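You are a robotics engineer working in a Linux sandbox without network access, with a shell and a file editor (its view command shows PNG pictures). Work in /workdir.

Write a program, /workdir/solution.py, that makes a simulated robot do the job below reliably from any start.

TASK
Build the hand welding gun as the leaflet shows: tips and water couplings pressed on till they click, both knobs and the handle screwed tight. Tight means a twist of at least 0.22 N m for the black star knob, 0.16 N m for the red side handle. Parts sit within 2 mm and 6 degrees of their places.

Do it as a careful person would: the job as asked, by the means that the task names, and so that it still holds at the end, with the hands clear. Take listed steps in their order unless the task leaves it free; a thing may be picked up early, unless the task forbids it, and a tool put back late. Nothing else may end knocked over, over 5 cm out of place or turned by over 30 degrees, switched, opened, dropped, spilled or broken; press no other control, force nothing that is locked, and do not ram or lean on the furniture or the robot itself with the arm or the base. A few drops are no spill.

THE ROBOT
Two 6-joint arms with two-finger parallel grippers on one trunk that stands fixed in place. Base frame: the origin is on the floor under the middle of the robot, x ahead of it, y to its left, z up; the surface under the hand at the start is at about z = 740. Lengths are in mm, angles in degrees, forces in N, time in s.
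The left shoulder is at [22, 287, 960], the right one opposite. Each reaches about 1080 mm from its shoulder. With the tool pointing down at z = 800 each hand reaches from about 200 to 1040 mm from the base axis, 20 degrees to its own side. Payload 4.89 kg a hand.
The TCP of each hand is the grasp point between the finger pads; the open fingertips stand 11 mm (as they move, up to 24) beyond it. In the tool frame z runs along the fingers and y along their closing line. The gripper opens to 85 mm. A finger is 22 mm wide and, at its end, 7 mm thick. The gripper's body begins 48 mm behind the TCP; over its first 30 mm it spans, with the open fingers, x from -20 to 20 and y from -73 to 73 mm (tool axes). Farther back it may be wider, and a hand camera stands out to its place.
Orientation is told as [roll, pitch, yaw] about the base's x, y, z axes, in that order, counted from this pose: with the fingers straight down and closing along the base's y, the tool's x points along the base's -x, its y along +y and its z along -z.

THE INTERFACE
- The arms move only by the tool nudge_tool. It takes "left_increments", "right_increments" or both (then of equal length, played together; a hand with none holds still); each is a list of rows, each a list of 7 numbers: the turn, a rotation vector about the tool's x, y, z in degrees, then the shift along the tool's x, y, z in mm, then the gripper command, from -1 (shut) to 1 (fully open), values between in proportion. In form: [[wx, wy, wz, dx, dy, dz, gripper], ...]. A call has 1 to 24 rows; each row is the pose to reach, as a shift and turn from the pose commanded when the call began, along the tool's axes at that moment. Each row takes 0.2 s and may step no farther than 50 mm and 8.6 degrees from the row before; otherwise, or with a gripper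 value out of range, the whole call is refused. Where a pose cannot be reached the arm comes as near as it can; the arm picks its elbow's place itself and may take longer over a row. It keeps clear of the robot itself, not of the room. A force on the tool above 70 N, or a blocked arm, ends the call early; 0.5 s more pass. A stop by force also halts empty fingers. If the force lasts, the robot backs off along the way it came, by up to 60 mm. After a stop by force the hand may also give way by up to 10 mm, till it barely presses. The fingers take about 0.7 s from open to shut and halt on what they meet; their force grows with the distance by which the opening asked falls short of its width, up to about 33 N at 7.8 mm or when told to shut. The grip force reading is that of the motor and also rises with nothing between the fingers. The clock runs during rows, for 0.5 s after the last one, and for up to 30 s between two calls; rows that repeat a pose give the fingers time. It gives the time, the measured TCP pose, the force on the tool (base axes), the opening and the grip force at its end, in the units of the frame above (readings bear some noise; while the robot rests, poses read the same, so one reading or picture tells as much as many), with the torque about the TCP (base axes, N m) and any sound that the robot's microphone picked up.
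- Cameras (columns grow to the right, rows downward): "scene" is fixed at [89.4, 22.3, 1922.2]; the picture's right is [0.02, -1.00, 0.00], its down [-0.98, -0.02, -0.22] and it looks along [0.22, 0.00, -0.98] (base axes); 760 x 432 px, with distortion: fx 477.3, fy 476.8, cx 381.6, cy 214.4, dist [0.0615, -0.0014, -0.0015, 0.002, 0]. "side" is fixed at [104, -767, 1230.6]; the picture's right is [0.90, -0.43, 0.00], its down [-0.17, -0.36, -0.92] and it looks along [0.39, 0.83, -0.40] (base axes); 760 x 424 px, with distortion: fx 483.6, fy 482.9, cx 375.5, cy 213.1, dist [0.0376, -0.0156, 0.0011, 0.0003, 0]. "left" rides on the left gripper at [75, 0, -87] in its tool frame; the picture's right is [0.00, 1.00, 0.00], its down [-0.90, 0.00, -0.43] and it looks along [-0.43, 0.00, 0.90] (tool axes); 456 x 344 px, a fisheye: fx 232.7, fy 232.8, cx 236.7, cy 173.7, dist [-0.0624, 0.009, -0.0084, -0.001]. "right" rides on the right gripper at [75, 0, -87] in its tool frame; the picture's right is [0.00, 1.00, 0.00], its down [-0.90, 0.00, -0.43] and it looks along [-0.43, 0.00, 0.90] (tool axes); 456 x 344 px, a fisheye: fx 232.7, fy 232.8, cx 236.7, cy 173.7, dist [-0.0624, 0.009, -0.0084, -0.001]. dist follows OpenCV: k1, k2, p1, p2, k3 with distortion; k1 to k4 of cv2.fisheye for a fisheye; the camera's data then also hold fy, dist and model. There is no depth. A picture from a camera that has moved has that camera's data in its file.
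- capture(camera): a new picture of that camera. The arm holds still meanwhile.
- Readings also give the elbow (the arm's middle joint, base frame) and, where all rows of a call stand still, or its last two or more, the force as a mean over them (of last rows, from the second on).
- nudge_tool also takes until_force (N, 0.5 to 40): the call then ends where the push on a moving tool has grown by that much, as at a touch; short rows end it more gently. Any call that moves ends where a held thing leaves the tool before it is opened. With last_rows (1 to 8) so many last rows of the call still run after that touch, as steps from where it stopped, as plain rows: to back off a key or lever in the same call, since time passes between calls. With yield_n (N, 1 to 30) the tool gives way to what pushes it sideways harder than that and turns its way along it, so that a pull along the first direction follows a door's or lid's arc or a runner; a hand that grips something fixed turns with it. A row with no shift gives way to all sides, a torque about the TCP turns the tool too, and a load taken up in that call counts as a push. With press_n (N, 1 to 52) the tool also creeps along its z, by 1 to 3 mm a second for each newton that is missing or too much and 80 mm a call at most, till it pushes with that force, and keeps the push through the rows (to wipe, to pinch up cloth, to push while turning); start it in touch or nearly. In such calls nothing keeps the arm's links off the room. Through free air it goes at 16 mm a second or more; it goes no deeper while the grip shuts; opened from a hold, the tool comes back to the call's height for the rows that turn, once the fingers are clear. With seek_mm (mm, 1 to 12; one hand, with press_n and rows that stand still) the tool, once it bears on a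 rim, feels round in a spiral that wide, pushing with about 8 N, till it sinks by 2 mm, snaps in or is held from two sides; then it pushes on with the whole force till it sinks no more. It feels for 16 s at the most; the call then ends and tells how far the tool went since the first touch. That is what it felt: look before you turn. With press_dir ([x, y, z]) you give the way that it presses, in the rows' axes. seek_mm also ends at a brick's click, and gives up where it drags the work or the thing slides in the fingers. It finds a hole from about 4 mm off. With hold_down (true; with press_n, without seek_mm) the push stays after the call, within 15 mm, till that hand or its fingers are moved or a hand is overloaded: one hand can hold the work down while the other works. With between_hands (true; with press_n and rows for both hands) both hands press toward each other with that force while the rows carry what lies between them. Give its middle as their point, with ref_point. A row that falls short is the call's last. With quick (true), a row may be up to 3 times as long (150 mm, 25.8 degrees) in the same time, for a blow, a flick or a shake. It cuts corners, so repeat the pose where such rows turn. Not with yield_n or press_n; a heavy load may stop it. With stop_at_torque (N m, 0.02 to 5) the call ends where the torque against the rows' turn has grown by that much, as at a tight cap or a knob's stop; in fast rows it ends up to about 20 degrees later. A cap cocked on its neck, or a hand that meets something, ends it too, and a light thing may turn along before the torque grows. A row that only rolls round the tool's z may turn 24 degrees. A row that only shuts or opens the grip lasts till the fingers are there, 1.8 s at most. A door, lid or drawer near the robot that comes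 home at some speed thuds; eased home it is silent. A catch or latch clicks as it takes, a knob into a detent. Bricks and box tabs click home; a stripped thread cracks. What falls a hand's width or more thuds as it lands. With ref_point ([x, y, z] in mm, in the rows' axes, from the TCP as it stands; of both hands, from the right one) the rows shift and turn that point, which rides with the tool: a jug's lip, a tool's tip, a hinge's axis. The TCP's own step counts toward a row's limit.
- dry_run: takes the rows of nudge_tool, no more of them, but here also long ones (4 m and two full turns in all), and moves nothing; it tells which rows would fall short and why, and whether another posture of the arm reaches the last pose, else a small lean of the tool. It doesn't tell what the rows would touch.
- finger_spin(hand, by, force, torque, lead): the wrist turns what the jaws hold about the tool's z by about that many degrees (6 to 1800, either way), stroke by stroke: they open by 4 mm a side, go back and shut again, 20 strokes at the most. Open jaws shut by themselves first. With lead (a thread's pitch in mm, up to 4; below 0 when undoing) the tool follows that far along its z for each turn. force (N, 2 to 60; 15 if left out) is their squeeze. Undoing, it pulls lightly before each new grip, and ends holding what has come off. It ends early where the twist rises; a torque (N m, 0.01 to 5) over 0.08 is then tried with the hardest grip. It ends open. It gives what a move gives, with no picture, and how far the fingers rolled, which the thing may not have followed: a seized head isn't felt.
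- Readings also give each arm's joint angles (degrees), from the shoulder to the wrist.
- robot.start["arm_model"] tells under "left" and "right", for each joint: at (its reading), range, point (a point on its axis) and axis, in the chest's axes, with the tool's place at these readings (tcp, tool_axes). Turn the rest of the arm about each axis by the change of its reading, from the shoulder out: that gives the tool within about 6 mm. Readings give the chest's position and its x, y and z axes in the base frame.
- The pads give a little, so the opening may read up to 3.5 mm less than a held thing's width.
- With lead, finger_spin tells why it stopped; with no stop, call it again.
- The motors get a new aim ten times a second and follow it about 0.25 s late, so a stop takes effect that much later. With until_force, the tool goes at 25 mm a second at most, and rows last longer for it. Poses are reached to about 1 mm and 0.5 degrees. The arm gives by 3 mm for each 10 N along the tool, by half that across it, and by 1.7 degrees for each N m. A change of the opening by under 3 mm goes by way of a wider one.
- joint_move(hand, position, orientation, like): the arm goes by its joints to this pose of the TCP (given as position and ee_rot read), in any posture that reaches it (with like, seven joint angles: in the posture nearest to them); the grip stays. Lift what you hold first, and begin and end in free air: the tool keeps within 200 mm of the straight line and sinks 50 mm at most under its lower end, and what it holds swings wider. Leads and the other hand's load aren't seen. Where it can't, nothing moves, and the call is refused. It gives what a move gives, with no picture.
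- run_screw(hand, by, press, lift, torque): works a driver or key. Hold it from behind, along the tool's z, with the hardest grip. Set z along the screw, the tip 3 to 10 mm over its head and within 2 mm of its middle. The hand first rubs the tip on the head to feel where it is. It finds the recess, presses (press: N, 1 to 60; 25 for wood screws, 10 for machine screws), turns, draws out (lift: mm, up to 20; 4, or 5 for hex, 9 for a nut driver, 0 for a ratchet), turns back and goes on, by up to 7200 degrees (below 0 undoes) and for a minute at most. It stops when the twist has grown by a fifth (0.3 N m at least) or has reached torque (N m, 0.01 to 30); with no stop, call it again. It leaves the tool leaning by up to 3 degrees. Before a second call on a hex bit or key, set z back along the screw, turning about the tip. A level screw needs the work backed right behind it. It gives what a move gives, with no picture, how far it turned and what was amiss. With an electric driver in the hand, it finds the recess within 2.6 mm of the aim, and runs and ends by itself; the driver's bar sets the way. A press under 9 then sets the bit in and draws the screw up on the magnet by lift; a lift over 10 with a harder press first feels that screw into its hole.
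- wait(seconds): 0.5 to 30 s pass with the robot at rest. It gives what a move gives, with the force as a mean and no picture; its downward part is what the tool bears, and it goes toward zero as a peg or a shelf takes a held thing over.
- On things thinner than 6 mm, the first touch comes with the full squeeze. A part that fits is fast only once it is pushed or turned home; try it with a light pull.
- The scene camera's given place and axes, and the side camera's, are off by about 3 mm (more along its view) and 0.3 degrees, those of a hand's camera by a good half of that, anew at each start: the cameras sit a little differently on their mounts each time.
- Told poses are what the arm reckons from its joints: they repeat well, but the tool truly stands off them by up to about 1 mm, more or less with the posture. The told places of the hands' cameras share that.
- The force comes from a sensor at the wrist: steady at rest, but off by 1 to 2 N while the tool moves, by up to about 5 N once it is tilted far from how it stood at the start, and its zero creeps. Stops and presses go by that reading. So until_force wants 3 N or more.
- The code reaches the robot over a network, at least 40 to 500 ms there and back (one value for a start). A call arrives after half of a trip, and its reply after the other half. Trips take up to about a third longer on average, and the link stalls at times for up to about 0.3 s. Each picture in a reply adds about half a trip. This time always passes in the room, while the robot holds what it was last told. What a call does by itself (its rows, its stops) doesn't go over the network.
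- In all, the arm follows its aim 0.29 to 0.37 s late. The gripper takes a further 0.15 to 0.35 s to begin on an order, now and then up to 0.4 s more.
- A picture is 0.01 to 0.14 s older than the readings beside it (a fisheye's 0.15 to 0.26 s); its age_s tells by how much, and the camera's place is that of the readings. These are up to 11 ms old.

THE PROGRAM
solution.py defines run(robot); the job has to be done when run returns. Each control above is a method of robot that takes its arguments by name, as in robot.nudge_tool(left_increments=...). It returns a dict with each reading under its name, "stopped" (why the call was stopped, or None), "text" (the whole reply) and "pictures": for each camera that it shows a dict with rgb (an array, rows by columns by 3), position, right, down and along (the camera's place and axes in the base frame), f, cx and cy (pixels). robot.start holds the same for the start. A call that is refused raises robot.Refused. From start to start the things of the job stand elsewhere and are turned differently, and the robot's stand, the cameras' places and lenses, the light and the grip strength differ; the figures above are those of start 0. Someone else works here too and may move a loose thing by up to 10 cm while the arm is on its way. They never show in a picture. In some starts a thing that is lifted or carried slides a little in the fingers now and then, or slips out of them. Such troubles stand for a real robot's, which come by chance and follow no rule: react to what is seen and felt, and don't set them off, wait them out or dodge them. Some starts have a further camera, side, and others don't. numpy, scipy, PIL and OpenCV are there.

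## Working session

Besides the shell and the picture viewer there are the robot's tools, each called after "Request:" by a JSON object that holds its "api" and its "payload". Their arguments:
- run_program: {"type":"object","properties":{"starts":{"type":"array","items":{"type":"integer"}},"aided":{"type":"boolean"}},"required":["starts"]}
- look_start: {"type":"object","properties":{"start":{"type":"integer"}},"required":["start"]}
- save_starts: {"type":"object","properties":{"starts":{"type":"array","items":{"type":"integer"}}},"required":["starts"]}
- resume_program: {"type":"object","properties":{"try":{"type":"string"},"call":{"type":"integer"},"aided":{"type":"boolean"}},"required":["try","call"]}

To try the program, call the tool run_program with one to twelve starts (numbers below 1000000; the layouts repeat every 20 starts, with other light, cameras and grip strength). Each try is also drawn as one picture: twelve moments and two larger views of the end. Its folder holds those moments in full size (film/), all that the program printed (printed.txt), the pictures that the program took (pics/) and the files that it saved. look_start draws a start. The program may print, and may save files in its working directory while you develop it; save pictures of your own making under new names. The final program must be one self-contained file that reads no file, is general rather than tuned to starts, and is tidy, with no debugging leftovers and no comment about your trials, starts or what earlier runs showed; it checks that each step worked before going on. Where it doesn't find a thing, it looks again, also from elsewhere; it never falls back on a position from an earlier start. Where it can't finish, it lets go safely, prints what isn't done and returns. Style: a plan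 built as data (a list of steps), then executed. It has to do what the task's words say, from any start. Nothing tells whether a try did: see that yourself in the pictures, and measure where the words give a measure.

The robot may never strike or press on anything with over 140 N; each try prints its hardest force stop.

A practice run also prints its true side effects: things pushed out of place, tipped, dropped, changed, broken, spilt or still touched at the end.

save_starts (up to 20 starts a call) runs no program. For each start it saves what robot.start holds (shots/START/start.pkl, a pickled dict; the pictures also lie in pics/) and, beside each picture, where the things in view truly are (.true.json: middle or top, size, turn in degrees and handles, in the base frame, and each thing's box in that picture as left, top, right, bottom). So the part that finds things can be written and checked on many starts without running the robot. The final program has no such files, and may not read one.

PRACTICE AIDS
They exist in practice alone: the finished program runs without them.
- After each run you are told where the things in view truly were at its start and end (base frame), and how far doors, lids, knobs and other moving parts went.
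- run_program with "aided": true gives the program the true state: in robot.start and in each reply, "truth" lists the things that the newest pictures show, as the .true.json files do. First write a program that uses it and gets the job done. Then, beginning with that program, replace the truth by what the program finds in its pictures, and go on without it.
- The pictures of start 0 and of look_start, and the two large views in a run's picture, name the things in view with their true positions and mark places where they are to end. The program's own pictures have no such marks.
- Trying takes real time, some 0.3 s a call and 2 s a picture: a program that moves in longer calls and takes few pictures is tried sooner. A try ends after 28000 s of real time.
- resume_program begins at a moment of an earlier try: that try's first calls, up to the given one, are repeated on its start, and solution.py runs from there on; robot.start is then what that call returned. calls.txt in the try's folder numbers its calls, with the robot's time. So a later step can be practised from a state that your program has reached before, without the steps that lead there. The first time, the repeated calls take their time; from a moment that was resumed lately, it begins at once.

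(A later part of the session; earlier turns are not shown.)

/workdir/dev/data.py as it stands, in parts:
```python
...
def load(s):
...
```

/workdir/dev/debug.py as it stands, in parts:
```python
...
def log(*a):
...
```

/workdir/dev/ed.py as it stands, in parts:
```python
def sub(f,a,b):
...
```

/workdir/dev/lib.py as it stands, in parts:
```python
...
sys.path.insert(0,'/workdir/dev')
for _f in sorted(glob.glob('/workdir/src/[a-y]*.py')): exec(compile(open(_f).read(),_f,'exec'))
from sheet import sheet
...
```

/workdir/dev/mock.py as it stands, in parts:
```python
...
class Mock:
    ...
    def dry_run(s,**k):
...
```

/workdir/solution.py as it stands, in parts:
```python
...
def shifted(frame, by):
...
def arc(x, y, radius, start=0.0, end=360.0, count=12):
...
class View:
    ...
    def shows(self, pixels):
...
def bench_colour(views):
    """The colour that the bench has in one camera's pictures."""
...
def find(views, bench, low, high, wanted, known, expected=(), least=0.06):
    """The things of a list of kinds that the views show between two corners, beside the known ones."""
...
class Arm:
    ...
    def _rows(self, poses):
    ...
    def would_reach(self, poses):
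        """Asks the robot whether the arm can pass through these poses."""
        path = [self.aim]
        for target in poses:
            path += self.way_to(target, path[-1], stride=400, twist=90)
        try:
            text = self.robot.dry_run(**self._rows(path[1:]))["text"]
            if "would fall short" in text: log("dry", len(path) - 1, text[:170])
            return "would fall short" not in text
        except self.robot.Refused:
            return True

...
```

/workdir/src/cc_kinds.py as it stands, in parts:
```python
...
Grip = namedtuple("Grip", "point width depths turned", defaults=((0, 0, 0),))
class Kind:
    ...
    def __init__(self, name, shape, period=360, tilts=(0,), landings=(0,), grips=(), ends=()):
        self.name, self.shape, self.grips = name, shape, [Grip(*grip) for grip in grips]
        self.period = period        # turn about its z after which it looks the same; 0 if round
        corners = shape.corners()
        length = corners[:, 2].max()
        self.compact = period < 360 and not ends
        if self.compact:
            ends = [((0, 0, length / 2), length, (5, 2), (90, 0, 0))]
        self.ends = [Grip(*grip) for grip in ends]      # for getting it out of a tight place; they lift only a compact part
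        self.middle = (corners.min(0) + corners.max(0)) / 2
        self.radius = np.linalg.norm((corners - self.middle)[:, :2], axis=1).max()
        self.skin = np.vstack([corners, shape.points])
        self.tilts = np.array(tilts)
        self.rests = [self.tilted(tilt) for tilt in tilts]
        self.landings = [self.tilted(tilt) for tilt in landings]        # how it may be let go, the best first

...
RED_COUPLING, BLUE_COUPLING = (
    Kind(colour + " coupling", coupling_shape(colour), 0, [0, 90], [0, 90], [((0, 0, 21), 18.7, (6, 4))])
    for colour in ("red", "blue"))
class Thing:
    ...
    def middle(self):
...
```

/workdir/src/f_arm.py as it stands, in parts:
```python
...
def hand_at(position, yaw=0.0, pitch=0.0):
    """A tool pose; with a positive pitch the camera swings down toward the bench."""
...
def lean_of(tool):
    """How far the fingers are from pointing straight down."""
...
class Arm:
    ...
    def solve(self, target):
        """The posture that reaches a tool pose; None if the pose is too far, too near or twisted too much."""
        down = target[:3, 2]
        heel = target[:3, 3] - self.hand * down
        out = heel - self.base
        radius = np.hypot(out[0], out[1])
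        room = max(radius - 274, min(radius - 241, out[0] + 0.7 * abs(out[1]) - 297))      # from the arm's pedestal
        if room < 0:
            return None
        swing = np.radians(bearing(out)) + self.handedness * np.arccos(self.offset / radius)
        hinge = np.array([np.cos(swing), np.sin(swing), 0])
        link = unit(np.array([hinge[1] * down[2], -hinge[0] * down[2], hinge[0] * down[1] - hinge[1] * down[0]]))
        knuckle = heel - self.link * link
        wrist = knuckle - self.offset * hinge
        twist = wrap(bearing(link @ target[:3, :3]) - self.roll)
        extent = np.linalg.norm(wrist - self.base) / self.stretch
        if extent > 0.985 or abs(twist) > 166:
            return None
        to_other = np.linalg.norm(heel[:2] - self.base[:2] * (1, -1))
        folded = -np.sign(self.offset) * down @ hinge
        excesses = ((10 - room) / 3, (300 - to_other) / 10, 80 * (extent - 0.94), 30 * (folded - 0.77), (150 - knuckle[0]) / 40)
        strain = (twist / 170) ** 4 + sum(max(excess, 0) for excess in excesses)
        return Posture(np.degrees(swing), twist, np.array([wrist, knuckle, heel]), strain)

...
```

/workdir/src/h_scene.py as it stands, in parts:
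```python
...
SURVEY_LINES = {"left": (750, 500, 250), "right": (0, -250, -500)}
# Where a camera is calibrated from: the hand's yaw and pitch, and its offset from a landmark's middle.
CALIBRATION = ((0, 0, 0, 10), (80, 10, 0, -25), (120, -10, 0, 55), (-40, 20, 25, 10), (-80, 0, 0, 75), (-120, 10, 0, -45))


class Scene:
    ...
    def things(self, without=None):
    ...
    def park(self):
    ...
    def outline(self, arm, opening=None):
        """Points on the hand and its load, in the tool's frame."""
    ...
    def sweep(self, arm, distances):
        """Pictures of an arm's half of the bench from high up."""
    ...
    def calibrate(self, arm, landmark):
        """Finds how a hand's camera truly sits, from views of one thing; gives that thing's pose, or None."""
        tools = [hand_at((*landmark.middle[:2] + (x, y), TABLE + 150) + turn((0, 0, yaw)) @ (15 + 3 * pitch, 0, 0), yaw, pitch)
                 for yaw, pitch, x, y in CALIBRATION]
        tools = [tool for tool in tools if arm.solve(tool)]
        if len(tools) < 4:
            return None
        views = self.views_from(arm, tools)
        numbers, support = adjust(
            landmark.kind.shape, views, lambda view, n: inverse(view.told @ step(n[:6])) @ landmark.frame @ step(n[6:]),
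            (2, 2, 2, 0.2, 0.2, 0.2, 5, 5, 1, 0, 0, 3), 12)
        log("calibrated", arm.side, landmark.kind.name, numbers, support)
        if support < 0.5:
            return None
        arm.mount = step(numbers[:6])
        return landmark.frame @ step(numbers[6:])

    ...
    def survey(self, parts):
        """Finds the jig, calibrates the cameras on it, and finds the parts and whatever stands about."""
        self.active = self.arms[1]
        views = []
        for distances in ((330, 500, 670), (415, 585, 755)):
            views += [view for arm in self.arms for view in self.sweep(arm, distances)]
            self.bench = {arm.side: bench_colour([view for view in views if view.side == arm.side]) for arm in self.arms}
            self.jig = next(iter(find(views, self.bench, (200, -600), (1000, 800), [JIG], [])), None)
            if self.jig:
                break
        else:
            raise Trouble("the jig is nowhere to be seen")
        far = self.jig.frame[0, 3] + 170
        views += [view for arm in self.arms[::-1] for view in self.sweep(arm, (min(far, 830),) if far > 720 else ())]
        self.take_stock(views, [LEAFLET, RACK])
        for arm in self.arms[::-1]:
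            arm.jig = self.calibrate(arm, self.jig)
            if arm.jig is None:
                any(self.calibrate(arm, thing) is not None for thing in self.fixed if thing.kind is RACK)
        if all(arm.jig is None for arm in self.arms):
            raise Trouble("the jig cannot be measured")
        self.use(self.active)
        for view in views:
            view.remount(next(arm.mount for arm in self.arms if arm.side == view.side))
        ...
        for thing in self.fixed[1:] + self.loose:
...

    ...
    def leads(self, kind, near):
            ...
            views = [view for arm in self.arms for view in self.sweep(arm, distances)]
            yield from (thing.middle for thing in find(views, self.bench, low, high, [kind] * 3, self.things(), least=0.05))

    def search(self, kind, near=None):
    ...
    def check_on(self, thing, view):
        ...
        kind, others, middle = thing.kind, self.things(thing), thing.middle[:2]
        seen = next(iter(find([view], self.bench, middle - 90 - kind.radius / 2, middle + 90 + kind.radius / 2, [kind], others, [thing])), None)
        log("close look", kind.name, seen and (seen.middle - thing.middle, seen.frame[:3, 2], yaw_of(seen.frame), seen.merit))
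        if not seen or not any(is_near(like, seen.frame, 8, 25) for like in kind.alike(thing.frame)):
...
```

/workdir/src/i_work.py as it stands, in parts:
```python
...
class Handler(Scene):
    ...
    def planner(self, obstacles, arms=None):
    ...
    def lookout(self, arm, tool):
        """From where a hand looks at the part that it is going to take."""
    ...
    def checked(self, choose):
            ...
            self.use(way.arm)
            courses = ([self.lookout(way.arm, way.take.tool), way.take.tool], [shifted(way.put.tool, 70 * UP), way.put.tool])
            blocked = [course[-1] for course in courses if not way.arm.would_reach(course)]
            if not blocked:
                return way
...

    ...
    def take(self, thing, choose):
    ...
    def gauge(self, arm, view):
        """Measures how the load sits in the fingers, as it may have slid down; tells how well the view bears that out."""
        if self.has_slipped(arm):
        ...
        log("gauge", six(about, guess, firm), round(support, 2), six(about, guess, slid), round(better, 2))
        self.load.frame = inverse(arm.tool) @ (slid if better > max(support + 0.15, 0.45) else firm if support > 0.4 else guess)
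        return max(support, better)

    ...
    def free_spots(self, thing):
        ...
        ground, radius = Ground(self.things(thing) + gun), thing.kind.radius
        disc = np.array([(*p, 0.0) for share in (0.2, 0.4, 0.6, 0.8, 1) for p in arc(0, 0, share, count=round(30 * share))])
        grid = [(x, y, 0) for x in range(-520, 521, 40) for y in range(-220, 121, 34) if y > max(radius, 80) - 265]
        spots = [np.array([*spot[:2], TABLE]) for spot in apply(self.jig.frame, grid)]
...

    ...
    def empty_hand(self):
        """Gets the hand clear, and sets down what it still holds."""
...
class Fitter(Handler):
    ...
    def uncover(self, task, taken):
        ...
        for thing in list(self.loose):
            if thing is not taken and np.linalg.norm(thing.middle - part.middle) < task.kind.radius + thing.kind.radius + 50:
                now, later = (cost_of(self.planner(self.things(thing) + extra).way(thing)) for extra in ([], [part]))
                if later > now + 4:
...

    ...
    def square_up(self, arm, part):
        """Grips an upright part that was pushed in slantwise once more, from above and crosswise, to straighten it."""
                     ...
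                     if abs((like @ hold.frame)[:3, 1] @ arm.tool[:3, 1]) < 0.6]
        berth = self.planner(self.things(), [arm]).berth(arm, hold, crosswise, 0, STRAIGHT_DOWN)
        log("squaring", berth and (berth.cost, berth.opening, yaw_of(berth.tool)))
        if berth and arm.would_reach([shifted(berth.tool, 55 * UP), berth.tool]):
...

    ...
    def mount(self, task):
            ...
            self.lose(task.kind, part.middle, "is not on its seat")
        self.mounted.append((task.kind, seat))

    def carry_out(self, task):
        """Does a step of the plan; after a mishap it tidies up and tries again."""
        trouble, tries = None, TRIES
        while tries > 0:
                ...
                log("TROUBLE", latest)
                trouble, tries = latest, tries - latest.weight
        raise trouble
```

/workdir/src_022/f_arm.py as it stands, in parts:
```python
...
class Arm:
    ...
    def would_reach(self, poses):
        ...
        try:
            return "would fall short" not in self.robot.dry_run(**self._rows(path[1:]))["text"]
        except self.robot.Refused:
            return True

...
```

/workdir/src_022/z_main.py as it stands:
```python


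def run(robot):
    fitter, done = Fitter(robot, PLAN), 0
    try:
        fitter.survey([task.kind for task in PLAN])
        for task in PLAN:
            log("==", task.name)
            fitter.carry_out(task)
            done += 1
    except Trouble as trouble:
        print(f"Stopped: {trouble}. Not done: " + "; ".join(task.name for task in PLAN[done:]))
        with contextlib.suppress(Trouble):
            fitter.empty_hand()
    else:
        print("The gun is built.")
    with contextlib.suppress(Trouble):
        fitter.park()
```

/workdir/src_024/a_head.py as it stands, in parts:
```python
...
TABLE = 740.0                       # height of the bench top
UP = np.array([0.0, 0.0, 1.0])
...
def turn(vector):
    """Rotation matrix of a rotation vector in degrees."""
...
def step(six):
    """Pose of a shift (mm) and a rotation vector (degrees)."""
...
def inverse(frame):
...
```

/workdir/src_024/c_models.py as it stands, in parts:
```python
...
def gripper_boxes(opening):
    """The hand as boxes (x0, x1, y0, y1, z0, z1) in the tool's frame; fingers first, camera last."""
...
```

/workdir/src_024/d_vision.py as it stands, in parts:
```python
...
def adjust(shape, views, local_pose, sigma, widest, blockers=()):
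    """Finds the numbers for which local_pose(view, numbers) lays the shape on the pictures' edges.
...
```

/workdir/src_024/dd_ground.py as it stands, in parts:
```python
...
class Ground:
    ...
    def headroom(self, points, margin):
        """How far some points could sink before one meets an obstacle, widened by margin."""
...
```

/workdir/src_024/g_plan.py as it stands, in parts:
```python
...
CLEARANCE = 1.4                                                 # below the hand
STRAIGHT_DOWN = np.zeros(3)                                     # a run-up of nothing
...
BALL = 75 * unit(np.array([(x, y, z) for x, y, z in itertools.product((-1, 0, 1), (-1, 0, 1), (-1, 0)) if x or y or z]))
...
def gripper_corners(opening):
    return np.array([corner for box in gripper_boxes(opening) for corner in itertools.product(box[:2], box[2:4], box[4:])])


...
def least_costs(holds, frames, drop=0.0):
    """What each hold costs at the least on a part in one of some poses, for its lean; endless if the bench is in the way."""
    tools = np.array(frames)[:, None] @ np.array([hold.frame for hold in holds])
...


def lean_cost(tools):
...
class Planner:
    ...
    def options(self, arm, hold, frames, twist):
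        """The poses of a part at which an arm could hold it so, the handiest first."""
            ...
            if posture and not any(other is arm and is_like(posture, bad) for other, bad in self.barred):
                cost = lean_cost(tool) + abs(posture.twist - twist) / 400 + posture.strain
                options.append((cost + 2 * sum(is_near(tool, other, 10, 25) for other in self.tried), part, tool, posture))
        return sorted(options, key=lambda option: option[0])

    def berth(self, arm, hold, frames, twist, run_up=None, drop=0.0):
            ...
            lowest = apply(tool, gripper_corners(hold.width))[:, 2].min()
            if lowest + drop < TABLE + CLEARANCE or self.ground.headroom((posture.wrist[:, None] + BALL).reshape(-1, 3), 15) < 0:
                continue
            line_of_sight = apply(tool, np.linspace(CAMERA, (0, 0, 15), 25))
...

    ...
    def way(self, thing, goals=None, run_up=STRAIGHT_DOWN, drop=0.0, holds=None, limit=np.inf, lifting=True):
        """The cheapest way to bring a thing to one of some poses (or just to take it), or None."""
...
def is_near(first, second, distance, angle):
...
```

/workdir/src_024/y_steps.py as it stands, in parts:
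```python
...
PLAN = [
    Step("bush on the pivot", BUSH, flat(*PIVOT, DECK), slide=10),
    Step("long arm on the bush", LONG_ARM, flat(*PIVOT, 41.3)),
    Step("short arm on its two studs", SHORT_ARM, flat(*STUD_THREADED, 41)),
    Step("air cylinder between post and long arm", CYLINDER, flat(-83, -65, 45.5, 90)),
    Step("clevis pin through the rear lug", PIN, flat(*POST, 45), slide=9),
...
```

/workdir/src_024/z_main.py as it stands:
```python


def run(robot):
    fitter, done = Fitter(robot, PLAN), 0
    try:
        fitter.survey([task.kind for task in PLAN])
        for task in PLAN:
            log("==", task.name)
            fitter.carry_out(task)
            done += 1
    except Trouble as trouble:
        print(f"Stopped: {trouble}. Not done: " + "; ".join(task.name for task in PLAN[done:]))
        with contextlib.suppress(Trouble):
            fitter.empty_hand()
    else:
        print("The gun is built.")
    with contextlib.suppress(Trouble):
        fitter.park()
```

```bash
cd /workdir/dev; cat ../src/e_detect.py; cat ../src/c_models.py
```

```text
# ------------------------------------------------------------------ finding things by colour and outline

# Each material from shade to glare, in multiples of the bench's colour.
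BENCH_SHADES = [(0.55, 0.55, 0.55), (1.25, 1.25, 1.26)]
MATERIALS = {
    "black": [(0.12, 0.115, 0.12), (0.9, 0.84, 0.9)],
    "steel": [(0.8, 0.76, 0.79), (3.0, 2.83, 3.0)],
    "cream": [(1.1, 1.0, 0.94), (3.0, 2.76, 2.7)],
    "copper": [(0.6, 0.33, 0.22), (1.7, 1.08, 0.83), (3.6, 2.7, 2.2)],
    "brass": [(0.5, 0.38, 0.15), (1.55, 1.25, 0.72), (3.0, 2.6, 1.7)],
    "yellow": [(1.2, 0.9, 0.3), (2.1, 1.66, 0.68), (3.0, 2.4, 1.1)],
    "red": [(0.7, 0.13, 0.12), (1.45, 0.5, 0.45), (1.9, 1.0, 1.0)],
    "blue": [(0.2, 0.35, 0.8), (0.65, 0.83, 1.4), (1.1, 1.25, 1.8)],
    "navy": [(0.35, 0.42, 0.55), (0.95, 1.0, 1.17)],
    "teal": [(0.45, 0.53, 0.57), (1.1, 1.15, 1.23)],
}
CHANNEL = {name: k for k, name in enumerate(["any", *MATERIALS])}      # "any" is all but the bench
CELL, STOREY = 2.0, 4.0             # grid of the search, across and upward
HALF_SHEET = 200                    # pixels for 45 degrees in a view turned to look straight down

# A pose worth a closer look: how far off it may be, the least score that it gets for its colours, and a weight.
Guess = namedtuple("Guess", "frame slack score trust", defaults=(0.0, 1.0))


def bench_colour(views):
    """The colour that the bench has in one camera's pictures."""
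    return np.median([np.median(v.rgb[40:190, 130:330].reshape(-1, 3), 0) for v in views], 0)


def materials_of(rgb, bench):
    """For each pixel and material, how much better that material suits it than the bench does."""
    def tone(colours):
        logs = np.log(colours + 0.08 * bench) - np.log(bench)
        return np.c_[logs.mean(1), logs[:, 0] - logs[:, 1], logs[:, 2] - logs[:, 1]].astype(np.float32)

    pixels, likeness = tone(rgb), []
    for shades in [BENCH_SHADES, *MATERIALS.values()]:
        shades = np.exp(ndimage.zoom(np.log(shades), (12 / len(shades), 1), order=1))
        tones = tone(np.minimum(shades * bench, 255.0))
        spread = 0.022 + 0.2 * np.linalg.norm(tones[:, 1:], axis=1)
        weights = np.c_[np.full(len(tones), 0.12), spread, spread].astype(np.float32) ** -2
        gaps = weights @ pixels.T ** 2 - 2 * (weights * tones) @ pixels.T + (weights * tones ** 2).sum(1)[:, None]
        likeness.append((1 + gaps.min(0) / 6) ** -4)
    likeness = np.array(likeness).T
    rivals = likeness[:, :1] + 0.03
    shares = likeness / (likeness + rivals)
    shares[:, 0] = 1 - likeness[:, 0] / (rivals[:, 0] + likeness[:, 1:].max(1) / 2)
    return shares


class Evidence:
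    """The materials that some views show above a stretch of the bench, known things left out."""

    def __init__(self, views, bench, low, high, known=()):
        self.origin = np.floor(np.array(low) / CELL).astype(int)
        self.size = np.ceil(np.array(high) / CELL).astype(int) - self.origin
        self.views, self.storeys = views, {}
        self.sheets = [self._sheet(view, bench[view.side], known) for view in views]

    @staticmethod
    def _sheet(view, bench, known):
        """The view as seen straight down: weighted material shares, and last the weight (0 to 255)."""
        slopes = np.stack(np.mgrid[-HALF_SHEET:HALF_SHEET, -HALF_SHEET:HALF_SHEET], -1) / HALF_SHEET
        rays = unit(np.dstack([slopes, -np.ones(slopes.shape[:2])]))
        pixels = view.project(view.eye + rays)
        weight = view.shows(pixels) * np.round(255 * np.clip((-rays[..., 2] - 0.69) / 0.31, 0, 1) ** 2)
        for thing in known:
            for solid in thing.kind.shape.solids:
                corners = apply(thing.frame, solid.corners) - view.eye
                corners = HALF_SHEET * (1 + corners[:, 1::-1] / np.maximum(-corners[:, 2:], 10))
                outline = cv2.convexHull(np.round(corners).astype(np.int32))
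                cv2.polylines(cv2.fillConvexPoly(weight, outline, 0), [outline], True, 0, 3)
        seen = weight > 0
        sheet = np.zeros((*weight.shape, len(CHANNEL) + 1), np.uint8)
        sheet[seen, :-1] = materials_of(sample(view.rgb, pixels)[seen], bench) * weight[seen, None] + 0.5
        sheet[..., -1] = weight
        return sheet

    def storey(self, level):
        """Material shares (0 to 255) on the grid at one height; middling where nothing is seen."""
        if level not in self.storeys:
            total = np.zeros((*self.size, len(CHANNEL) + 1), np.float32) + 0.004
            total[..., -1] = 0.01
            for view, sheet in zip(self.views, self.sheets):
                reach = (view.eye[2] - TABLE - level * STOREY) / CELL
                foot = view.eye[:2] / CELL - self.origin
                low, high = np.clip([foot - reach, foot + reach], 0, self.size).astype(int)
                if np.all(high > low):
                    x, y = HALF_SHEET * (1 + (low - foot) / reach)
                    mapping = np.array([[HALF_SHEET / reach, 0, y], [0, HALF_SHEET / reach, x]])
                    total[low[0]:high[0], low[1]:high[1]] += np.float32(100 / reach ** 2) * cv2.warpAffine(
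                        sheet, mapping, tuple(map(int, high - low))[::-1], flags=cv2.INTER_LINEAR | cv2.WARP_INVERSE_MAP)
            self.storeys[level] = (255 * total[..., :-1] / total[..., -1:]).astype(np.uint8)
        return self.storeys[level]

    def share(self, cells, height, colour):
        """Share of a material at grid cells, 0 to 1."""
        x, y = np.clip(cells[..., 0], 0, self.size[0] - 1), np.clip(cells[..., 1], 0, self.size[1] - 1)
        return self.storey(round(height / STOREY))[x, y, CHANNEL[colour]] / np.float32(255)

    def score(self, kind, frame):
        """How well the colours suit a resting thing at one pose."""
        rest = kind.rest_of(frame)
        places, heights, colours, inside = stencil(kind, rest)
        cells = np.round(apply(frame @ inverse(kind.rests[rest]), np.c_[places, heights])[:, :2] / CELL).astype(int)
        shares = np.array([self.share(*point) for point in zip(cells - self.origin, heights, colours)])
        return np.where(inside, shares, 1 - shares).mean()

    def search(self, kind, rest, count):
        """The likeliest few poses of a kind of thing lying in one of its rests."""
        places, heights, colours, inside = stencil(kind, rest)
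        period = kind.period_at(kind.rests[rest])
        yaws = np.arange(-period / 2, period / 2, np.clip(250 / kind.radius, 2, 15)) if period else np.zeros(1)
        if kind is LEAFLET:
            yaws = yaws[np.abs(yaws) < 40]
        offsets = np.round(np.einsum("aij,pj->pai", turn(yaws[:, None] * UP)[:, :2, :2], places - places[0]) / CELL)
        offsets, coarse = offsets.astype(np.int16), 1 + (kind.radius > 150)
        first = self.storey(round(heights[0] / STOREY))[::coarse, ::coarse, CHANNEL[colours[0]]]
        cells = coarse * np.argwhere(first > 115).astype(np.int16)
        turns = np.tile(np.arange(len(yaws), dtype=np.int16), len(cells))
        cells, scores = np.repeat(cells, len(yaws), 0), np.zeros(len(turns), np.float32)
        for k in range(len(places)):
            share = self.share(cells + offsets[k, turns], heights[k], colours[k])
            scores += (share if inside[k] else 1 - share) / len(places)
            if k % 6 == 5 and len(scores) > 4000:
                best = np.argpartition(-scores, len(scores) // 2)[:len(scores) // 2]
                cells, turns, scores = cells[best], turns[best], scores[best]
        found = []
        while len(found) < count and np.any(scores > 0.58):
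            k = scores.argmax()
            frame = flat(*(cells[k] + self.origin) * CELL, TABLE, yaws[turns[k]]) @ flat(*-places[0], 0)
            found.append(frame @ kind.rests[rest])
            alike = (period < 360) | (np.abs(wrap(yaws[turns] - yaws[turns[k]])) < (100 if kind.radius > 30 else 25))
            scores[alike & (np.linalg.norm(cells - cells[k], axis=1) * CELL < min(6 + kind.radius / 2, 35))] = 0
        return found


@functools.cache
def stencil(kind, rest):
    """Test points of a resting thing: place, height, material, and whether it should be there."""
    frame = kind.rests[rest]
    origin, heights, colours = kind.shape.relief(frame, border=6)
    gap, nearest = ndimage.distance_transform_edt(colours == "", return_indices=True)
    holes = [apply(frame, centre)[:2] - origin for centre, _ in kind.shape.holes] if abs(frame[2, 2]) > 0.99 else []
    grid = np.stack(np.indices(heights.shape), -1)
    whole = heights < 90
    for centre, (_, radius) in zip(holes, kind.shape.holes):
        whole &= np.linalg.norm(grid - centre, axis=2) > radius + 0.5

    def scatter(mask, count):
        cells = np.argwhere(mask)
        chosen = [cells[ndimage.distance_transform_edt(mask)[mask].argmax()]]
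        distance = np.full(len(cells), np.inf)
        while len(chosen) < min(count, len(cells)):
            distance = np.minimum(distance, np.linalg.norm(cells - chosen[-1], axis=1))
            chosen.append(cells[distance.argmax()])
        return chosen

    areas = {c: ndimage.binary_erosion(whole & (colours == c), iterations=2 if kind.radius > 30 else 1)
             for c in dict.fromkeys(solid.colour for solid in kind.shape.solids)}
    areas = sorted((area for area in areas.values() if area.sum() > 12), key=lambda area: -area.sum())
    total = sum(area.sum() ** 0.5 for area in areas)
    points = [(k / 48 * total / area.sum() ** 0.5, cell, True) for area in areas
              for k, cell in enumerate(scatter(area, round(48 * area.sum() ** 0.5 / total)))]
    rim = (gap > 3) & (gap <= 4.5) & whole[tuple(nearest)]
    points += [((k + 1) / 32, cell, False) for k, cell in enumerate(scatter(rim, 32))]
    points += [(0.3, np.round(centre).astype(int), False) for centre in holes for _ in range(8 // len(holes))]
    _, cells, inside = zip(*sorted(points, key=lambda point: point[0]))
    source = tuple(nearest[(slice(None), *np.transpose(cells))])
    return np.array(cells) + origin, heights[source], colours[source], inside


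def best_views(views, point, count):
    """The views that show a point largest and most squarely."""
    def worth(view):
        away = view.eye - point
        return view.shows(view.project([point]))[0] * unit(away)[2] ** 2 / np.linalg.norm(away)

    return sorted((view for view in views if worth(view) > 0), key=worth)[-count:]


def refit(thing, views, others, slack=4.0):
    """A resting thing's pose as the views show it, and its support; slack is how far off it may be."""
    kind, middle = thing.kind, thing.middle
    blockers = [(other.kind.shape, other.frame) for other in others
                if np.linalg.norm(other.middle - middle) < other.kind.radius + kind.radius + 60]
    turning = slack * 100 / max(kind.radius, 30) if kind.period_at(thing.frame) else 0
    scale = max((view.focal[0] / np.linalg.norm(view.eye - middle) for view in views), default=1)
    widest = np.clip(1.5 * slack * scale, 3, 12)
    return fit(kind.shape, thing.frame, views, (slack, slack, 0, 0, 0, turning), widest, pose(middle), blockers)


def tips_in(tray, evidence):
    """The ways in which a tray may hold tips, scored by whether copper shows there."""
    frame, support = refit(tray, best_views(evidence.views, tray.middle, 4), (), 3)
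    for y, yaw in itertools.product(GROOVES if support > 0.3 else (), (0, 180)):
        groove = frame @ flat(0, y, TIP_IN_TRAY, yaw)
        cells = np.round(apply(groove, [(x, 0, 0) for x in (-4, 0, 4)])[:, :2] / CELL).astype(int) - evidence.origin
        copper, cream = (evidence.share(cells, TIP_IN_TRAY + 4, colour).mean() for colour in ("copper", "cream"))
        yield Guess(groove @ step((-TIP.middle[2], 0, 0, 0, 90, 0)), 0.2, 0.3 + 0.5 * copper / max(copper, cream, 0.01))


def right_way_round(tip, view):
    """How likely a tip's ends are as supposed, from 0 to 1: its mouth is a dark hole and its nose is not."""
    eye = apply(inverse(tip.frame), view.eye) - TIP.middle
    if np.linalg.norm(eye) > 230 or abs(unit(eye)[2]) < 0.3:
        return 1.0
    along = np.sign(eye[2]) * np.arange(TIP.middle[2], -4.5, -0.5)[:, None, None] * UP
    points = TIP.middle + along + np.array([[-2], [0], [2]]) * unit(np.cross(eye, UP))
    brightness = sample(view.rgb, view.project(apply(tip.frame, points))).mean((1, 2)) + 1
    nose = 2 * brightness[:13].min() / np.median(brightness[18:])
    return min(nose if eye[2] > 0 else 1 / nose, 1.0)


def sightings(evidence, kind, count, known, expected):
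    """Candidates for a kind of thing, rated by both colour and outline."""
    trays = [thing for thing in known if thing.kind is TRAY]
    slacks = (15,) if kind.radius > 150 else (4, 1.2) if kind is TIP else (4,)
    guesses = [Guess(frame, slack) for rest in range(len(kind.rests))
               for frame in evidence.search(kind, rest, count + 5) for slack in slacks]
    if kind in (LONG_ARM, SHORT_ARM):
        guesses += [Guess(guess.frame @ pose((x, 0, 0)), 4) for guess in guesses[:3] for x in (-20, -10, 10, 20)]
    guesses += [Guess(thing.frame, 2, 0.7, 1.2) for thing in expected]
    guesses = [guess for guess in guesses if not any(tray.covers(apply(guess.frame, kind.middle)) for tray in trays)]
    if kind is TIP:
        guesses += [guess for tray in trays for guess in tips_in(tray, evidence)]
    for guess in guesses:
        thing = Thing(kind, guess.frame)
        views = best_views(evidence.views, thing.middle, 4)
        thing.frame, support = refit(thing, views, known, guess.slack)
        score = max(guess.score, evidence.score(kind, thing.frame) if guess.slack > 1 else 0)
        likely = min((right_way_round(thing, view) for view in views if kind is TIP), default=1)
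        thing.merit = guess.trust * (score - 0.45) * support * likely * (0.85 if kind.rest_of(thing.frame) else 1)
        yield thing


def find(views, bench, low, high, wanted, known, expected=(), least=0.06):
    """The things of a list of kinds that the views show between two corners, beside the known ones."""
    wanted, found = list(wanted), []
    for smallest in (150, 30, 0):
        kinds = [kind for kind in dict.fromkeys(wanted) if kind.radius >= smallest]
        if not kinds:
            continue
        solid = [thing for thing in known + found if thing.kind is not TRAY]
        evidence, ground = Evidence(views, bench, low, high, solid), Ground(solid)
        candidates = [thing for kind in kinds
                      for thing in sightings(evidence, kind, wanted.count(kind), known + found, expected)]
        for thing in sorted(candidates, key=lambda thing: -thing.merit):
            if thing.merit > least and thing.kind in wanted and ground.overlap(thing) < 0.35:
                wanted.remove(thing.kind)
                found.append(thing)
                ground.add(thing)
        wanted = [kind for kind in wanted if kind.radius < smallest]
    return found


# ------------------------------------------------------------------ the jig and the parts
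# The gun's frame has its origin on the bench under the pivot pin, x toward the tips and
# y toward the long arm's side. Each part's frame has its origin on its underside.

PIVOT, STUD_PLAIN, STUD_THREADED = (0, 0), (-35, -110), (15, -110)
STUD_BUS, STUD_ARM = (41, -57), (41, 0)
POST, ARM_EYE = (-83, -130), (-83, 0)
SOCKET_BLUE, SOCKET_RED, STUD_HANDLE = (-157, -107), (-157, -67), (-157, -12)
STUB_X, SHOULDER = 119.0, 17.5      # the stubs that take the tips; how far from its arm's middle a tip stops
GROOVES, TIP_IN_TRAY = (-22, 22), 16.0      # where the axes of the tips lie in their tray
DECK = 36.0                         # height of the gun's base plate


def jig_shape():
    s = Shape("navy")
    s.solid(rectangle(-196, 108, -143, 31), 0, 14)
    s.colour = "steel"
    s.block(-192, 70.8, -141.8, 21.1, 25, DECK - 0.3, rounded=14, spacing=5)
    s.post(*STUD_HANDLE, 3.6, 82, 93, samples=3)
    s.post(*POST, 9.75, DECK + 3, 57.8, "e")
    s.hole(*POST, 4.6, 50, 57.8)
    s.post(*PIVOT, 5.8, DECK, 48, samples=3)
    s.post(*PIVOT, 3.85, 54, 102.5, samples=10)
    s.post(*STUD_PLAIN, 3.85, 41, 86, samples=10)
    s.post(*STUD_PLAIN, 2.5, 86, 92, samples=0)
    s.post(*STUD_THREADED, 3.85, 41, 102.5, samples=10)
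    s.post(*STUD_BUS, 3.85, 57, 75)
    s.post(*STUD_BUS, 2.5, 75, 80, samples=0)
    s.colour = "cream"
    s.block(78.8, 91, -125, 15, 13, 40, rounded=3, spacing=5)
    s.block(-71.2, -54.8, -8.2, 8.2, DECK, 41, rounded=2)
    s.colour = "copper"
    s.block(-124, 35.5, -119.8, -100.2, DECK, 40, rounded=2, spacing=5)
    s.block(-124, 27, -67.1, -46.9, DECK, 41, rounded=2, spacing=5)
    s.block(26.8, 68.7, -68.1, -45.9, DECK, 57, rounded=2)
    s.colour = "teal"
    s.solid(rectangle(-190, -124, -123, 13), DECK, 82)
    for socket, colour in ((SOCKET_BLUE, "blue"), (SOCKET_RED, "red")):
        s.colour = colour
        s.post(*socket, 13.85, 82, 82.7, "e", samples=0)
        s.colour = "brass"
        s.post(*socket, 8.8, 82, 92.6, "e", samples=0)
        s.hole(*socket, 5.4, 85, 92.6)
    return s


def backdrop_shape():
    """The back of the bench and the wall, in the gun's frame: no place for a hand."""
    s = Shape("any")
    s.solid(rectangle(380, 700, 285, 480), 0, 260)
    s.solid(rectangle(-700, 700, 425, 480), 0, 900)
    return s


def leaflet_shape():
    """The leaning front of a folded card; x runs from its lower edge to the back."""
    s = Shape("any")
    s.solid([(0, 0), (153, 0), (153, 265)], -213, 213, step((0, 0, 0, 90, 0, 0)))
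    s.line(rectangle(0, 306, -213, 213) + [(0, -213)], 0, 10, step((0, 0, 0, 0, -60, 0)))
    return s


def rack_shape():
    s = Shape("cream")
    s.block(-87.5, 87.5, -20, 20, 0, 27, rounded=4)
    for x in (-66, -22, 22, 66):
        s.hole(x, 0, 5, 10, 27)
    return s


def tray_shape():
    s = Shape("cream")
    s.block(-18, 18, -45, 45, 0, 6.5, rounded=3)
    for y in GROOVES:
        s.colour = "cream"
        s.solid(rectangle(-17, 17, y - 11, y + 11), 0, 11.4)
        s.colour = "copper"
        s.solid(rectangle(-10, 10, y - 7, y + 7), 0, 11.5)
    return s


def bush_shape():
    s = Shape("brass")
    s.post(0, 0, 14.9, 0, 5.3, "se", samples=0)
    s.post(0, 0, 8.85, 5.3, 21, "se")
    s.hole(0, 0, 7, 0, 21)
    return s


def add_stub(s, x, side):
    s.rod((x, side * 8.7, 8), (x, side * SHOULDER, 8), 6.9, samples=3)
    s.rod((x, side * SHOULDER, 8), (x, side * 27, 8), 5.3, samples=3)


def long_arm_shape():
    s = Shape("copper")
    for k in (1, -1):
        s.line([(-93, k * 8.7), (-21.8, k * 8.7), (-5, k * 14.8)], 16)
        s.line([(5, k * 14.8), (21.8, k * 8.7), (128, k * 8.7)], 16)
    for x in (-93.8, 129.3):
        s.line([(x, -7.5), (x, 7.5)], 16)
    s.solid(rectangle(-93.8, 129.3, -8.7, 8.7), 0, 16)
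    s.solid([(-22, -8.7), (0, -15.5), (22, -8.7), (22, 8.7), (0, 15.5), (-22, 8.7)], 0, 16)
    s.hole(*PIVOT, 9.8, 0, 16)
    s.hole(*ARM_EYE, 4.75, 0, 16)
    add_stub(s, STUB_X, -1)
    s.colour = "steel"
    s.post(*STUD_ARM, 3.8, 16, 34)
    s.post(*STUD_ARM, 2.5, 34, 40, samples=0)
    return s


def short_arm_shape():
    s = Shape("copper")
    s.block(-65.8, 115.1, -8.7, 8.7, 0, 15.8, rounded=2)
    for x in (0, -50):
        s.hole(x, 0, 4.75, 0, 16)
    add_stub(s, STUB_X - STUD_THREADED[0], 1)
    return s


def cylinder_shape():
    s = Shape("steel")
    s.post(65, 0, 10.2, 12, 22, "e", samples=0)
    lug = [(-47, 10.6), *arc(-65, 0, 10.6, 90, 270, 9), (-47, -10.6)]
    s.line(lug, 22)
    s.solid(lug, 12, 22)
    for x in (-65, 65):
        s.hole(x, 0, 4.4, 12, 22)
    s.rod((-33, 0, 17), (21, 0, 17), 15.2, samples=12)
    s.rod((36, 0, 17), (55, 0, 17), 3.6)
    for x in (-40, 28):
        s.colour = "navy"
        s.solid(rectangle(x - 7, x + 7, -17, 17), 0, 34)
        s.colour = "brass"
        s.post(x, 0, 4, 34, 39.3, "e", samples=0)
    return s


def pin_shape():
    s = Shape("steel")
    s.post(0, 0, 2.5, 0, 3, samples=0)
    s.post(0, 0, 3.85, 3, 22.5)
    s.post(0, 0, 8.8, 22.5, 36, "se")
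    return s


def shunt_shape():
    s = Shape("copper")
    for y in (-28.5, 28.5):
        s.block(-11.6, 15.9, y - 9.8, y + 9.8, 0, 14, rounded=1.5)
        s.hole(0, y, 4.7, 0, 14)
    for radius in (24, 32.1):
        s.line(arc(16, 0, radius, -80, 80, 25), 14)
    for a in range(-90, 90, 30):
        s.solid(arc(16, 0, 32.1, a, a + 30, 3) + arc(16, 0, 24, a + 30, a, 2), 0, 14)
    return s


def tube_shape(radius, height, colour):
    s = Shape(colour)
    s.post(0, 0, radius, 0, height, "se")
    s.hole(0, 0, 4.3, 0, height)
    return s


def plate_shape():
    s = Shape("yellow")
    rim = [*arc(0, 55, 15, 90, 162, 5), *arc(-35, -55, 15, 162, 270, 7), *arc(15, -55, 15, 270, 334, 5),
           *arc(41, -2, 15, 334, 360, 3), *arc(41, 55, 15, 0, 90, 6)]
    s.solid(rim, 0, 4.5)
    s.line(rim + rim[:1], 4.3, 4)
    for x, y in (PIVOT, STUD_PLAIN, STUD_THREADED):
        s.hole(x, y + 55, 4.4, 0, 4.3)
    s.solid([(-10, 4), (28, 4), *arc(9, 17.5, 19, 0, 180, 7)], -6, 6, step((0, 0, 0, 90, 0, 0)))
    return s


def knob_shape():
    s = Shape("black")
    s.post(0, 0, 8.4, 0, 8, "s", samples=3)
    s.post(0, 0, 13.3, 8, 22, samples=0)
    s.hole(0, 0, 4.6, 0, 22)
    for a in range(0, 360, 60):
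        x, y = 12.4 * np.cos(np.radians(a)), 12.4 * np.sin(np.radians(a))
        s.post(x, y, 5.45, 9.5, 20.3, samples=3)
        for z in (9.5, 20.3):
            s.line(arc(x, y, 5.45, a - 70, a + 70, 6), z)
    return s


def tip_shape():
    """Axis z, from the mouth to the nose."""
    s = Shape("copper")
    s.post(0, 0, 7.9, 0, 17.7, "s", samples=8)
    s.ring((0, 0, 0), 6.2)
    s.dome(7.9, 17.7, 22.9)
    return s


def coupling_shape(colour):
    s = Shape(colour)
    s.post(0, 0, 9.35, 11, 28, "se", samples=6)
    s.colour = "brass"
    s.post(0, 0, 4.85, 0, 11)
    s.post(0, 0, 4, 28, 41)
    s.ring((0, 0, 41), 3.5, count=16)
    return s


def handle_shape():
    s = Shape("red")
    s.post(0, 0, 18.8, 0, 6, "se", samples=0)
    s.post(0, 0, 14.3, 6, 82.2, "e", samples=14)
    s.post(0, 0, 11.4, 82.2, 85.3, "e", samples=0)
    return s


def reach_of_fingers(opening):
    """How far the fingertips stand beyond the TCP."""
    return np.sqrt(57.5 ** 2 - (opening / 2 - 5.7) ** 2) - 33.2


def gripper_boxes(opening):
    """The hand as boxes (x0, x1, y0, y1, z0, z1) in the tool's frame; fingers first, camera last."""
    tip, inner = reach_of_fingers(opening), opening / 2
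    finger = [(11, inner, inner + 7.5, tip - 20, tip),
              (11, inner, inner + 13, tip - 38, tip - 20),
              (14, inner + 2, inner + 31, tip - 58, tip - 38),
              (20, min(inner + 2, 12), max(inner + 31, 62), -80, tip - 48)]
    boxes = [(-x, x, *sorted((k * y0, k * y1)), z0, z1) for x, y0, y1, z0, z1 in finger for k in (1, -1)]
    return boxes + [(-30, 30, -40, 40, -90, -62), (-42, 42, -42, 42, -200, -80), (40, 95, -20, 20, -115, -70)]
```

```bash
cd /workdir/dev; python3 - <<'EOF'
from ed import *
sub('i_work.py','''        berth = self.planner(self.things(), [arm]).berth(arm, hold, crosswise, 0, STRAIGHT_DOWN)
''','''        planner = self.planner([thing for thing in self.things() if thing.kind is not part.kind])
        berth = planner.berth(arm, hold, crosswise, 0, STRAIGHT_DOWN)
''')
sub('i_work.py','''        self.mounted.append((task.kind, seat))
''','''        self.mounted.append((task.kind, seat))
        if task.kind in (RED_COUPLING, BLUE_COUPLING) and lean_of(way.put.tool) > 20:
            with contextlib.suppress(Trouble):
                self.square_up(arm, part)
''')
sub('i_work.py','''                trouble, tries = latest, tries - latest.weight
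        raise trouble
''','''                trouble, tries = latest, tries - latest.weight
        raise trouble

    def wind_up(self):
        """Sets down what is still held and takes the hands away."""
        for _ in range(3):
            with contextlib.suppress(Trouble):
                self.empty_hand()
                return self.park()
''')
open('../src/z_main.py','w').write('''

def run(robot):
    fitter, undone = Fitter(robot, PLAN), list(PLAN)
    try:
        fitter.survey([task.kind for task in PLAN])
        for task in PLAN:
            log("==", task.name)
            fitter.carry_out(task)
            undone.remove(task)
        print("The gun is built.")
    except Trouble as trouble:
        print(f"Stopped: {trouble}. Not done: " + "; ".join(task.name for task in undone))
    finally:
        fitter.wind_up()
''')
EOF
awk 'length>120 {print FILENAME":"FNR": "length}' ../src/*.py; grep -n "log(" ../src/*.py | wc -l
```

```text
../src/cc_kinds.py:20: 124
../src/e_detect.py:94: 121
../src/f_arm.py:100: 128
../src/g_plan.py:18: 123
../src/g_plan.py:59: 125
../src/g_plan.py:97: 123
../src/g_plan.py:107: 129
../src/h_scene.py:8: 122
../src/h_scene.py:86: 127
../src/h_scene.py:112: 121
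../src/h_scene.py:161: 124
../src/h_scene.py:175: 144
../src/h_scene.py:176: 126
../src/h_scene.py:179: 131
../src/i_work.py:34: 125
../src/i_work.py:51: 145
../src/i_work.py:95: 122
../src/i_work.py:106: 128
../src/i_work.py:142: 124
../src/i_work.py:289: 125
32
```

```bash
cd /workdir/dev; python3 - <<'EOF'
from ed import *
sub('z_main.py','''        for task in PLAN:
            log("==", task.name)
            fitter.carry_out(task)
            undone.remove(task)
''','''        while undone:
            log("==", undone[0].name)
            fitter.carry_out(undone[0])
            undone.pop(0)
''')
sub('cc_kinds.py','''        self.ends = [Grip(*grip) for grip in ends]      # for getting it out of a tight place; they lift only a compact part
''','''        self.ends = [Grip(*grip) for grip in ends]      # for tight places; they lift only a compact part
''')
sub('e_detect.py','''                    total[low[0]:high[0], low[1]:high[1]] += np.float32(100 / reach ** 2) * cv2.warpAffine(
                        sheet, mapping, tuple(map(int, high - low))[::-1], flags=cv2.INTER_LINEAR | cv2.WARP_INVERSE_MAP)
''','''                    size, flags = tuple(map(int, high - low))[::-1], cv2.INTER_LINEAR | cv2.WARP_INVERSE_MAP
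                    patch = cv2.warpAffine(sheet, mapping, size, flags=flags)
                    total[low[0]:high[0], low[1]:high[1]] += np.float32(100 / reach ** 2) * patch
''')
sub('f_arm.py','''        excesses = ((10 - room) / 3, (300 - to_other) / 10, 80 * (extent - 0.94), 30 * (folded - 0.77), (150 - knuckle[0]) / 40)
''','''        excesses = ((10 - room) / 3, (300 - to_other) / 10, 80 * (extent - 0.94), 30 * (folded - 0.77),
                    (150 - knuckle[0]) / 40)
''')
sub('g_plan.py','''    return np.array([corner for box in gripper_boxes(opening) for corner in itertools.product(box[:2], box[2:4], box[4:])])
''','''    return np.vstack([list(itertools.product(box[:2], box[2:4], box[4:])) for box in gripper_boxes(opening)])
''')
sub('g_plan.py','''    """What each hold costs at the least on a part in one of some poses, for its lean; endless if the bench is in the way."""''',
'''    """The least that each hold's lean costs on a part in one of some poses; endless if the bench is in the way."""''')
sub('g_plan.py','''                cost = lean_cost(tool) + abs(posture.twist - twist) / 400 + posture.strain
                options.append((cost + 2 * sum(is_near(tool, other, 10, 25) for other in self.tried), part, tool, posture))
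''','''                failures = sum(is_near(tool, other, 10, 25) for other in self.tried)
                cost = lean_cost(tool) + abs(posture.twist - twist) / 400 + posture.strain + 2 * failures
                options.append((cost, part, tool, posture))
''')
sub('g_plan.py','''            if lowest + drop < TABLE + CLEARANCE or self.ground.headroom((posture.wrist[:, None] + BALL).reshape(-1, 3), 15) < 0:
''','''            wrist = (posture.wrist[:, None] + BALL).reshape(-1, 3)
            if lowest + drop < TABLE + CLEARANCE or self.ground.headroom(wrist, 15) < 0:
''')
sub('h_scene.py','''CALIBRATION = ((0, 0, 0, 10), (80, 10, 0, -25), (120, -10, 0, 55), (-40, 20, 25, 10), (-80, 0, 0, 75), (-120, 10, 0, -45))
''','''CALIBRATION = ((0, 0, 0, 10), (80, 10, 0, -25), (120, -10, 0, 55),
               (-40, 20, 25, 10), (-80, 0, 0, 75), (-120, 10, 0, -45))
''')
sub('h_scene.py','''        tools = [hand_at((*landmark.middle[:2] + (x, y), TABLE + 150) + turn((0, 0, yaw)) @ (15 + 3 * pitch, 0, 0), yaw, pitch)
                 for yaw, pitch, x, y in CALIBRATION]
''','''        above = np.r_[landmark.middle[:2], TABLE + 150]
        tools = [hand_at(above + (x, y, 0) + turn(yaw * UP) @ (15 + 3 * pitch, 0, 0), yaw, pitch)
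                 for yaw, pitch, x, y in CALIBRATION]
''')
sub('h_scene.py','''        numbers, support = adjust(
            landmark.kind.shape, views, lambda view, n: inverse(view.told @ step(n[:6])) @ landmark.frame @ step(n[6:]),
            (2, 2, 2, 0.2, 0.2, 0.2, 5, 5, 1, 0, 0, 3), 12)
''','''        numbers, support = adjust(
            landmark.kind.shape, views, lambda view, n: inverse(view.told @ step(n[:6])) @ landmark.frame @ step(n[6:]),
            (2, 2, 2, 0.2, 0.2, 0.2, 5, 5, 1, 0, 0, 3), 12)
''')
sub('h_scene.py','''        views += [view for arm in self.arms[::-1] for view in self.sweep(arm, (min(far, 830),) if far > 720 else ())]
''','''        if far > 720:
            views += [view for arm in self.arms[::-1] for view in self.sweep(arm, (min(far, 830),))]
''')
EOF
sed -n 105,130p ../src/h_scene.py; grep -n "def sweep" -A4 ../src/h_scene.py
```

```text
        corners = apply(self.jig.frame, [(-700, -295, 0), (640, 425, 0)])[:, :2]
        return corners.min(0), corners.max(0)

    def survey(self, parts):
        """Finds the jig, calibrates the cameras on it, and finds the parts and whatever stands about."""
        self.active = self.arms[1]
        views = []
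        for distances in ((330, 500, 670), (415, 585, 755)):
            views += [view for arm in self.arms for view in self.sweep(arm, distances)]
            self.bench = {arm.side: bench_colour([view for view in views if view.side == arm.side]) for arm in self.arms}
            self.jig = next(iter(find(views, self.bench, (200, -600), (1000, 800), [JIG], [])), None)
            if self.jig:
                break
        else:
            raise Trouble("the jig is nowhere to be seen")
        far = self.jig.frame[0, 3] + 170
        if far > 720:
            views += [view for arm in self.arms[::-1] for view in self.sweep(arm, (min(far, 830),))]
        self.take_stock(views, [LEAFLET, RACK])
        for arm in self.arms[::-1]:
            arm.jig = self.calibrate(arm, self.jig)
            if arm.jig is None:
                any(self.calibrate(arm, thing) is not None for thing in self.fixed if thing.kind is RACK)
        if all(arm.jig is None for arm in self.arms):
            raise Trouble("the jig cannot be measured")
        self.use(self.active)
80:    def sweep(self, arm, distances):
81-        """Pictures of an arm's half of the bench from high up."""
82-        lines = enumerate(SURVEY_LINES[arm.side])
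83-        return self.views_from(arm, [hand_at((x, y, SURVEY_HEIGHT)) for k, y in lines for x in distances[::(-1) ** k]])
84-
```

```bash
cd /workdir/dev; python3 - <<'EOF'
from ed import *
sub('h_scene.py','''            self.bench = {arm.side: bench_colour([view for view in views if view.side == arm.side]) for arm in self.arms}
''','''            self.bench = {side: bench_colour([view for view in views if view.side == side]) for side in SURVEY_LINES}
''')
sub('h_scene.py','''            yield from (thing.middle for thing in find(views, self.bench, low, high, [kind] * 3, self.things(), least=0.05))
''','''            for thing in find(views, self.bench, low, high, [kind] * 3, self.things(), least=0.05):
                yield thing.middle
''')
sub('h_scene.py','''        seen = next(iter(find([view], self.bench, middle - 90 - kind.radius / 2, middle + 90 + kind.radius / 2, [kind], others, [thing])), None)
''','''        reach = 90 + kind.radius / 2
        seen = next(iter(find([view], self.bench, middle - reach, middle + reach, [kind], others, [thing])), None)
''')
sub('i_work.py','''            courses = ([self.lookout(way.arm, way.take.tool), way.take.tool], [shifted(way.put.tool, 70 * UP), way.put.tool])
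''','''            courses = ([self.lookout(way.arm, way.take.tool), way.take.tool],
                       [shifted(way.put.tool, 70 * UP), way.put.tool])
''')
sub('i_work.py','''        """Measures how the load sits in the fingers, as it may have slid down; tells how well the view bears that out."""''',
'''        """Measures how the load sits in the fingers, as it may have slid; tells how well the view bears that out."""''')
sub('i_work.py','''        self.load.frame = inverse(arm.tool) @ (slid if better > max(support + 0.15, 0.45) else firm if support > 0.4 else guess)
''','''        frame = slid if better > max(support + 0.15, 0.45) else firm if support > 0.4 else guess
        self.load.frame = inverse(arm.tool) @ frame
''')
sub('i_work.py','''        disc = np.array([(*p, 0.0) for share in (0.2, 0.4, 0.6, 0.8, 1) for p in arc(0, 0, share, count=round(30 * share))])
''','''        disc = np.array([(*point, 0.0) for ring in range(1, 6) for point in arc(0, 0, ring / 5, count=6 * ring)])
''')
sub('i_work.py','''            if thing is not taken and np.linalg.norm(thing.middle - part.middle) < task.kind.radius + thing.kind.radius + 50:
''','''            gap = np.linalg.norm(thing.middle - part.middle) - task.kind.radius - thing.kind.radius
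            if thing is not taken and gap < 50:
''')
EOF
cat > final.py <<'EOF'
"""Builds the log-free solution.py and checks it."""
import ast, glob, re, sys, builtins
head = open('/workdir/dev/docstring.txt').read()
text = ''.join(open(f).read() for f in sorted(glob.glob('/workdir/src/[a-y]*.py')) + ['/workdir/src/z_main.py'])
text = re.sub(r'        for thing in self\.fixed\[1:\] \+ self\.loose:\n +log\("found".*\n', '', text)
text = re.sub(r'(?m)^ +(if .*: )?log\(.*\n', '', text)
text = text.replace('''            text = self.robot.dry_run(**self._rows(path[1:]))["text"]
            return "would fall short" not in text
''', '''            return "would fall short" not in self.robot.dry_run(**self._rows(path[1:]))["text"]
''')
text = head + text
assert not re.search(r'(?<![\w.])log\(', text)
tree = ast.parse(text)
for n, l in enumerate(text.split('\n'), 1):
    if len(l) > 120 or l != l.rstrip(): print('line', n, len(l))
names = [n for n in ast.walk(tree) if isinstance(n, ast.Name)]
loaded = {n.id for n in names if isinstance(n.ctx, ast.Load)}
attrs = {n.attr for n in ast.walk(tree) if isinstance(n, ast.Attribute) and isinstance(n.ctx, ast.Load)}
for node in ast.walk(tree):
    if isinstance(node, (ast.FunctionDef, ast.ClassDef)) and node.name not in loaded | attrs and not node.name.startswith('__'):
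        print('unused def', node.name)
    if isinstance(node, ast.Attribute) and isinstance(node.ctx, ast.Store) and node.attr not in attrs:
        print('unused attribute', node.attr)
    if isinstance(node, ast.FunctionDef):
        inner = [n for n in ast.walk(node) if isinstance(n, ast.Name)]
        used = {n.id for n in inner if isinstance(n.ctx, ast.Load)}
        for x in {n.id for n in inner if isinstance(n.ctx, ast.Store)} - used - {'_'}: print('unused local', node.name, x)
        for a in node.args.args:
            if a.arg not in used and a.arg != 'self': print('unused argument', node.name, a.arg)
for node in tree.body:
    if isinstance(node, ast.Assign):
        for n in ast.walk(node):
            if isinstance(n, ast.Name) and isinstance(n.ctx, ast.Store) and n.id not in loaded: print('unused global', n.id)
    if isinstance(node, (ast.Import, ast.ImportFrom)):
        for a in node.names:
            if (a.asname or a.name) not in loaded: print('unused import', a.name)
stored = {n.id for n in names if isinstance(n.ctx, ast.Store)} | {a.arg for a in ast.walk(tree) if isinstance(a, ast.arg)}
stored |= {n.name for n in ast.walk(tree) if isinstance(n, (ast.FunctionDef, ast.ClassDef, ast.ExceptHandler))}
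stored |= {a.asname or a.name for n in ast.walk(tree) if isinstance(n, (ast.Import, ast.ImportFrom)) for a in n.names}
print('undefined', loaded - stored - set(dir(builtins)))
open(sys.argv[1] if len(sys.argv) > 1 else '/workdir/solution.py', 'w').write(text)
print(len(text.split('\n')), 'lines')
EOF
cat > docstring.txt <<'EOF'
"""Builds the hand welding gun on its jig, step by step as the leaflet shows.

The hands' cameras survey the bench, are calibrated on the jig, and find every part by its colours and outline.
Each step of PLAN then takes one part, measures how it sits in the fingers, and lays, screws or clicks it on.
A step is checked by feel, sound and sight; after a mishap the part is looked for and the step is done again.

Lengths are in mm, angles in degrees, forces in N. A pose is a 4 x 4 matrix in the base frame unless said otherwise.
"""

EOF
python3 final.py /tmp/final.py
```

```text
unused def lay
unused def screw
unused def click
unused attribute force
unused attribute torque
undefined set()
2021 lines
```

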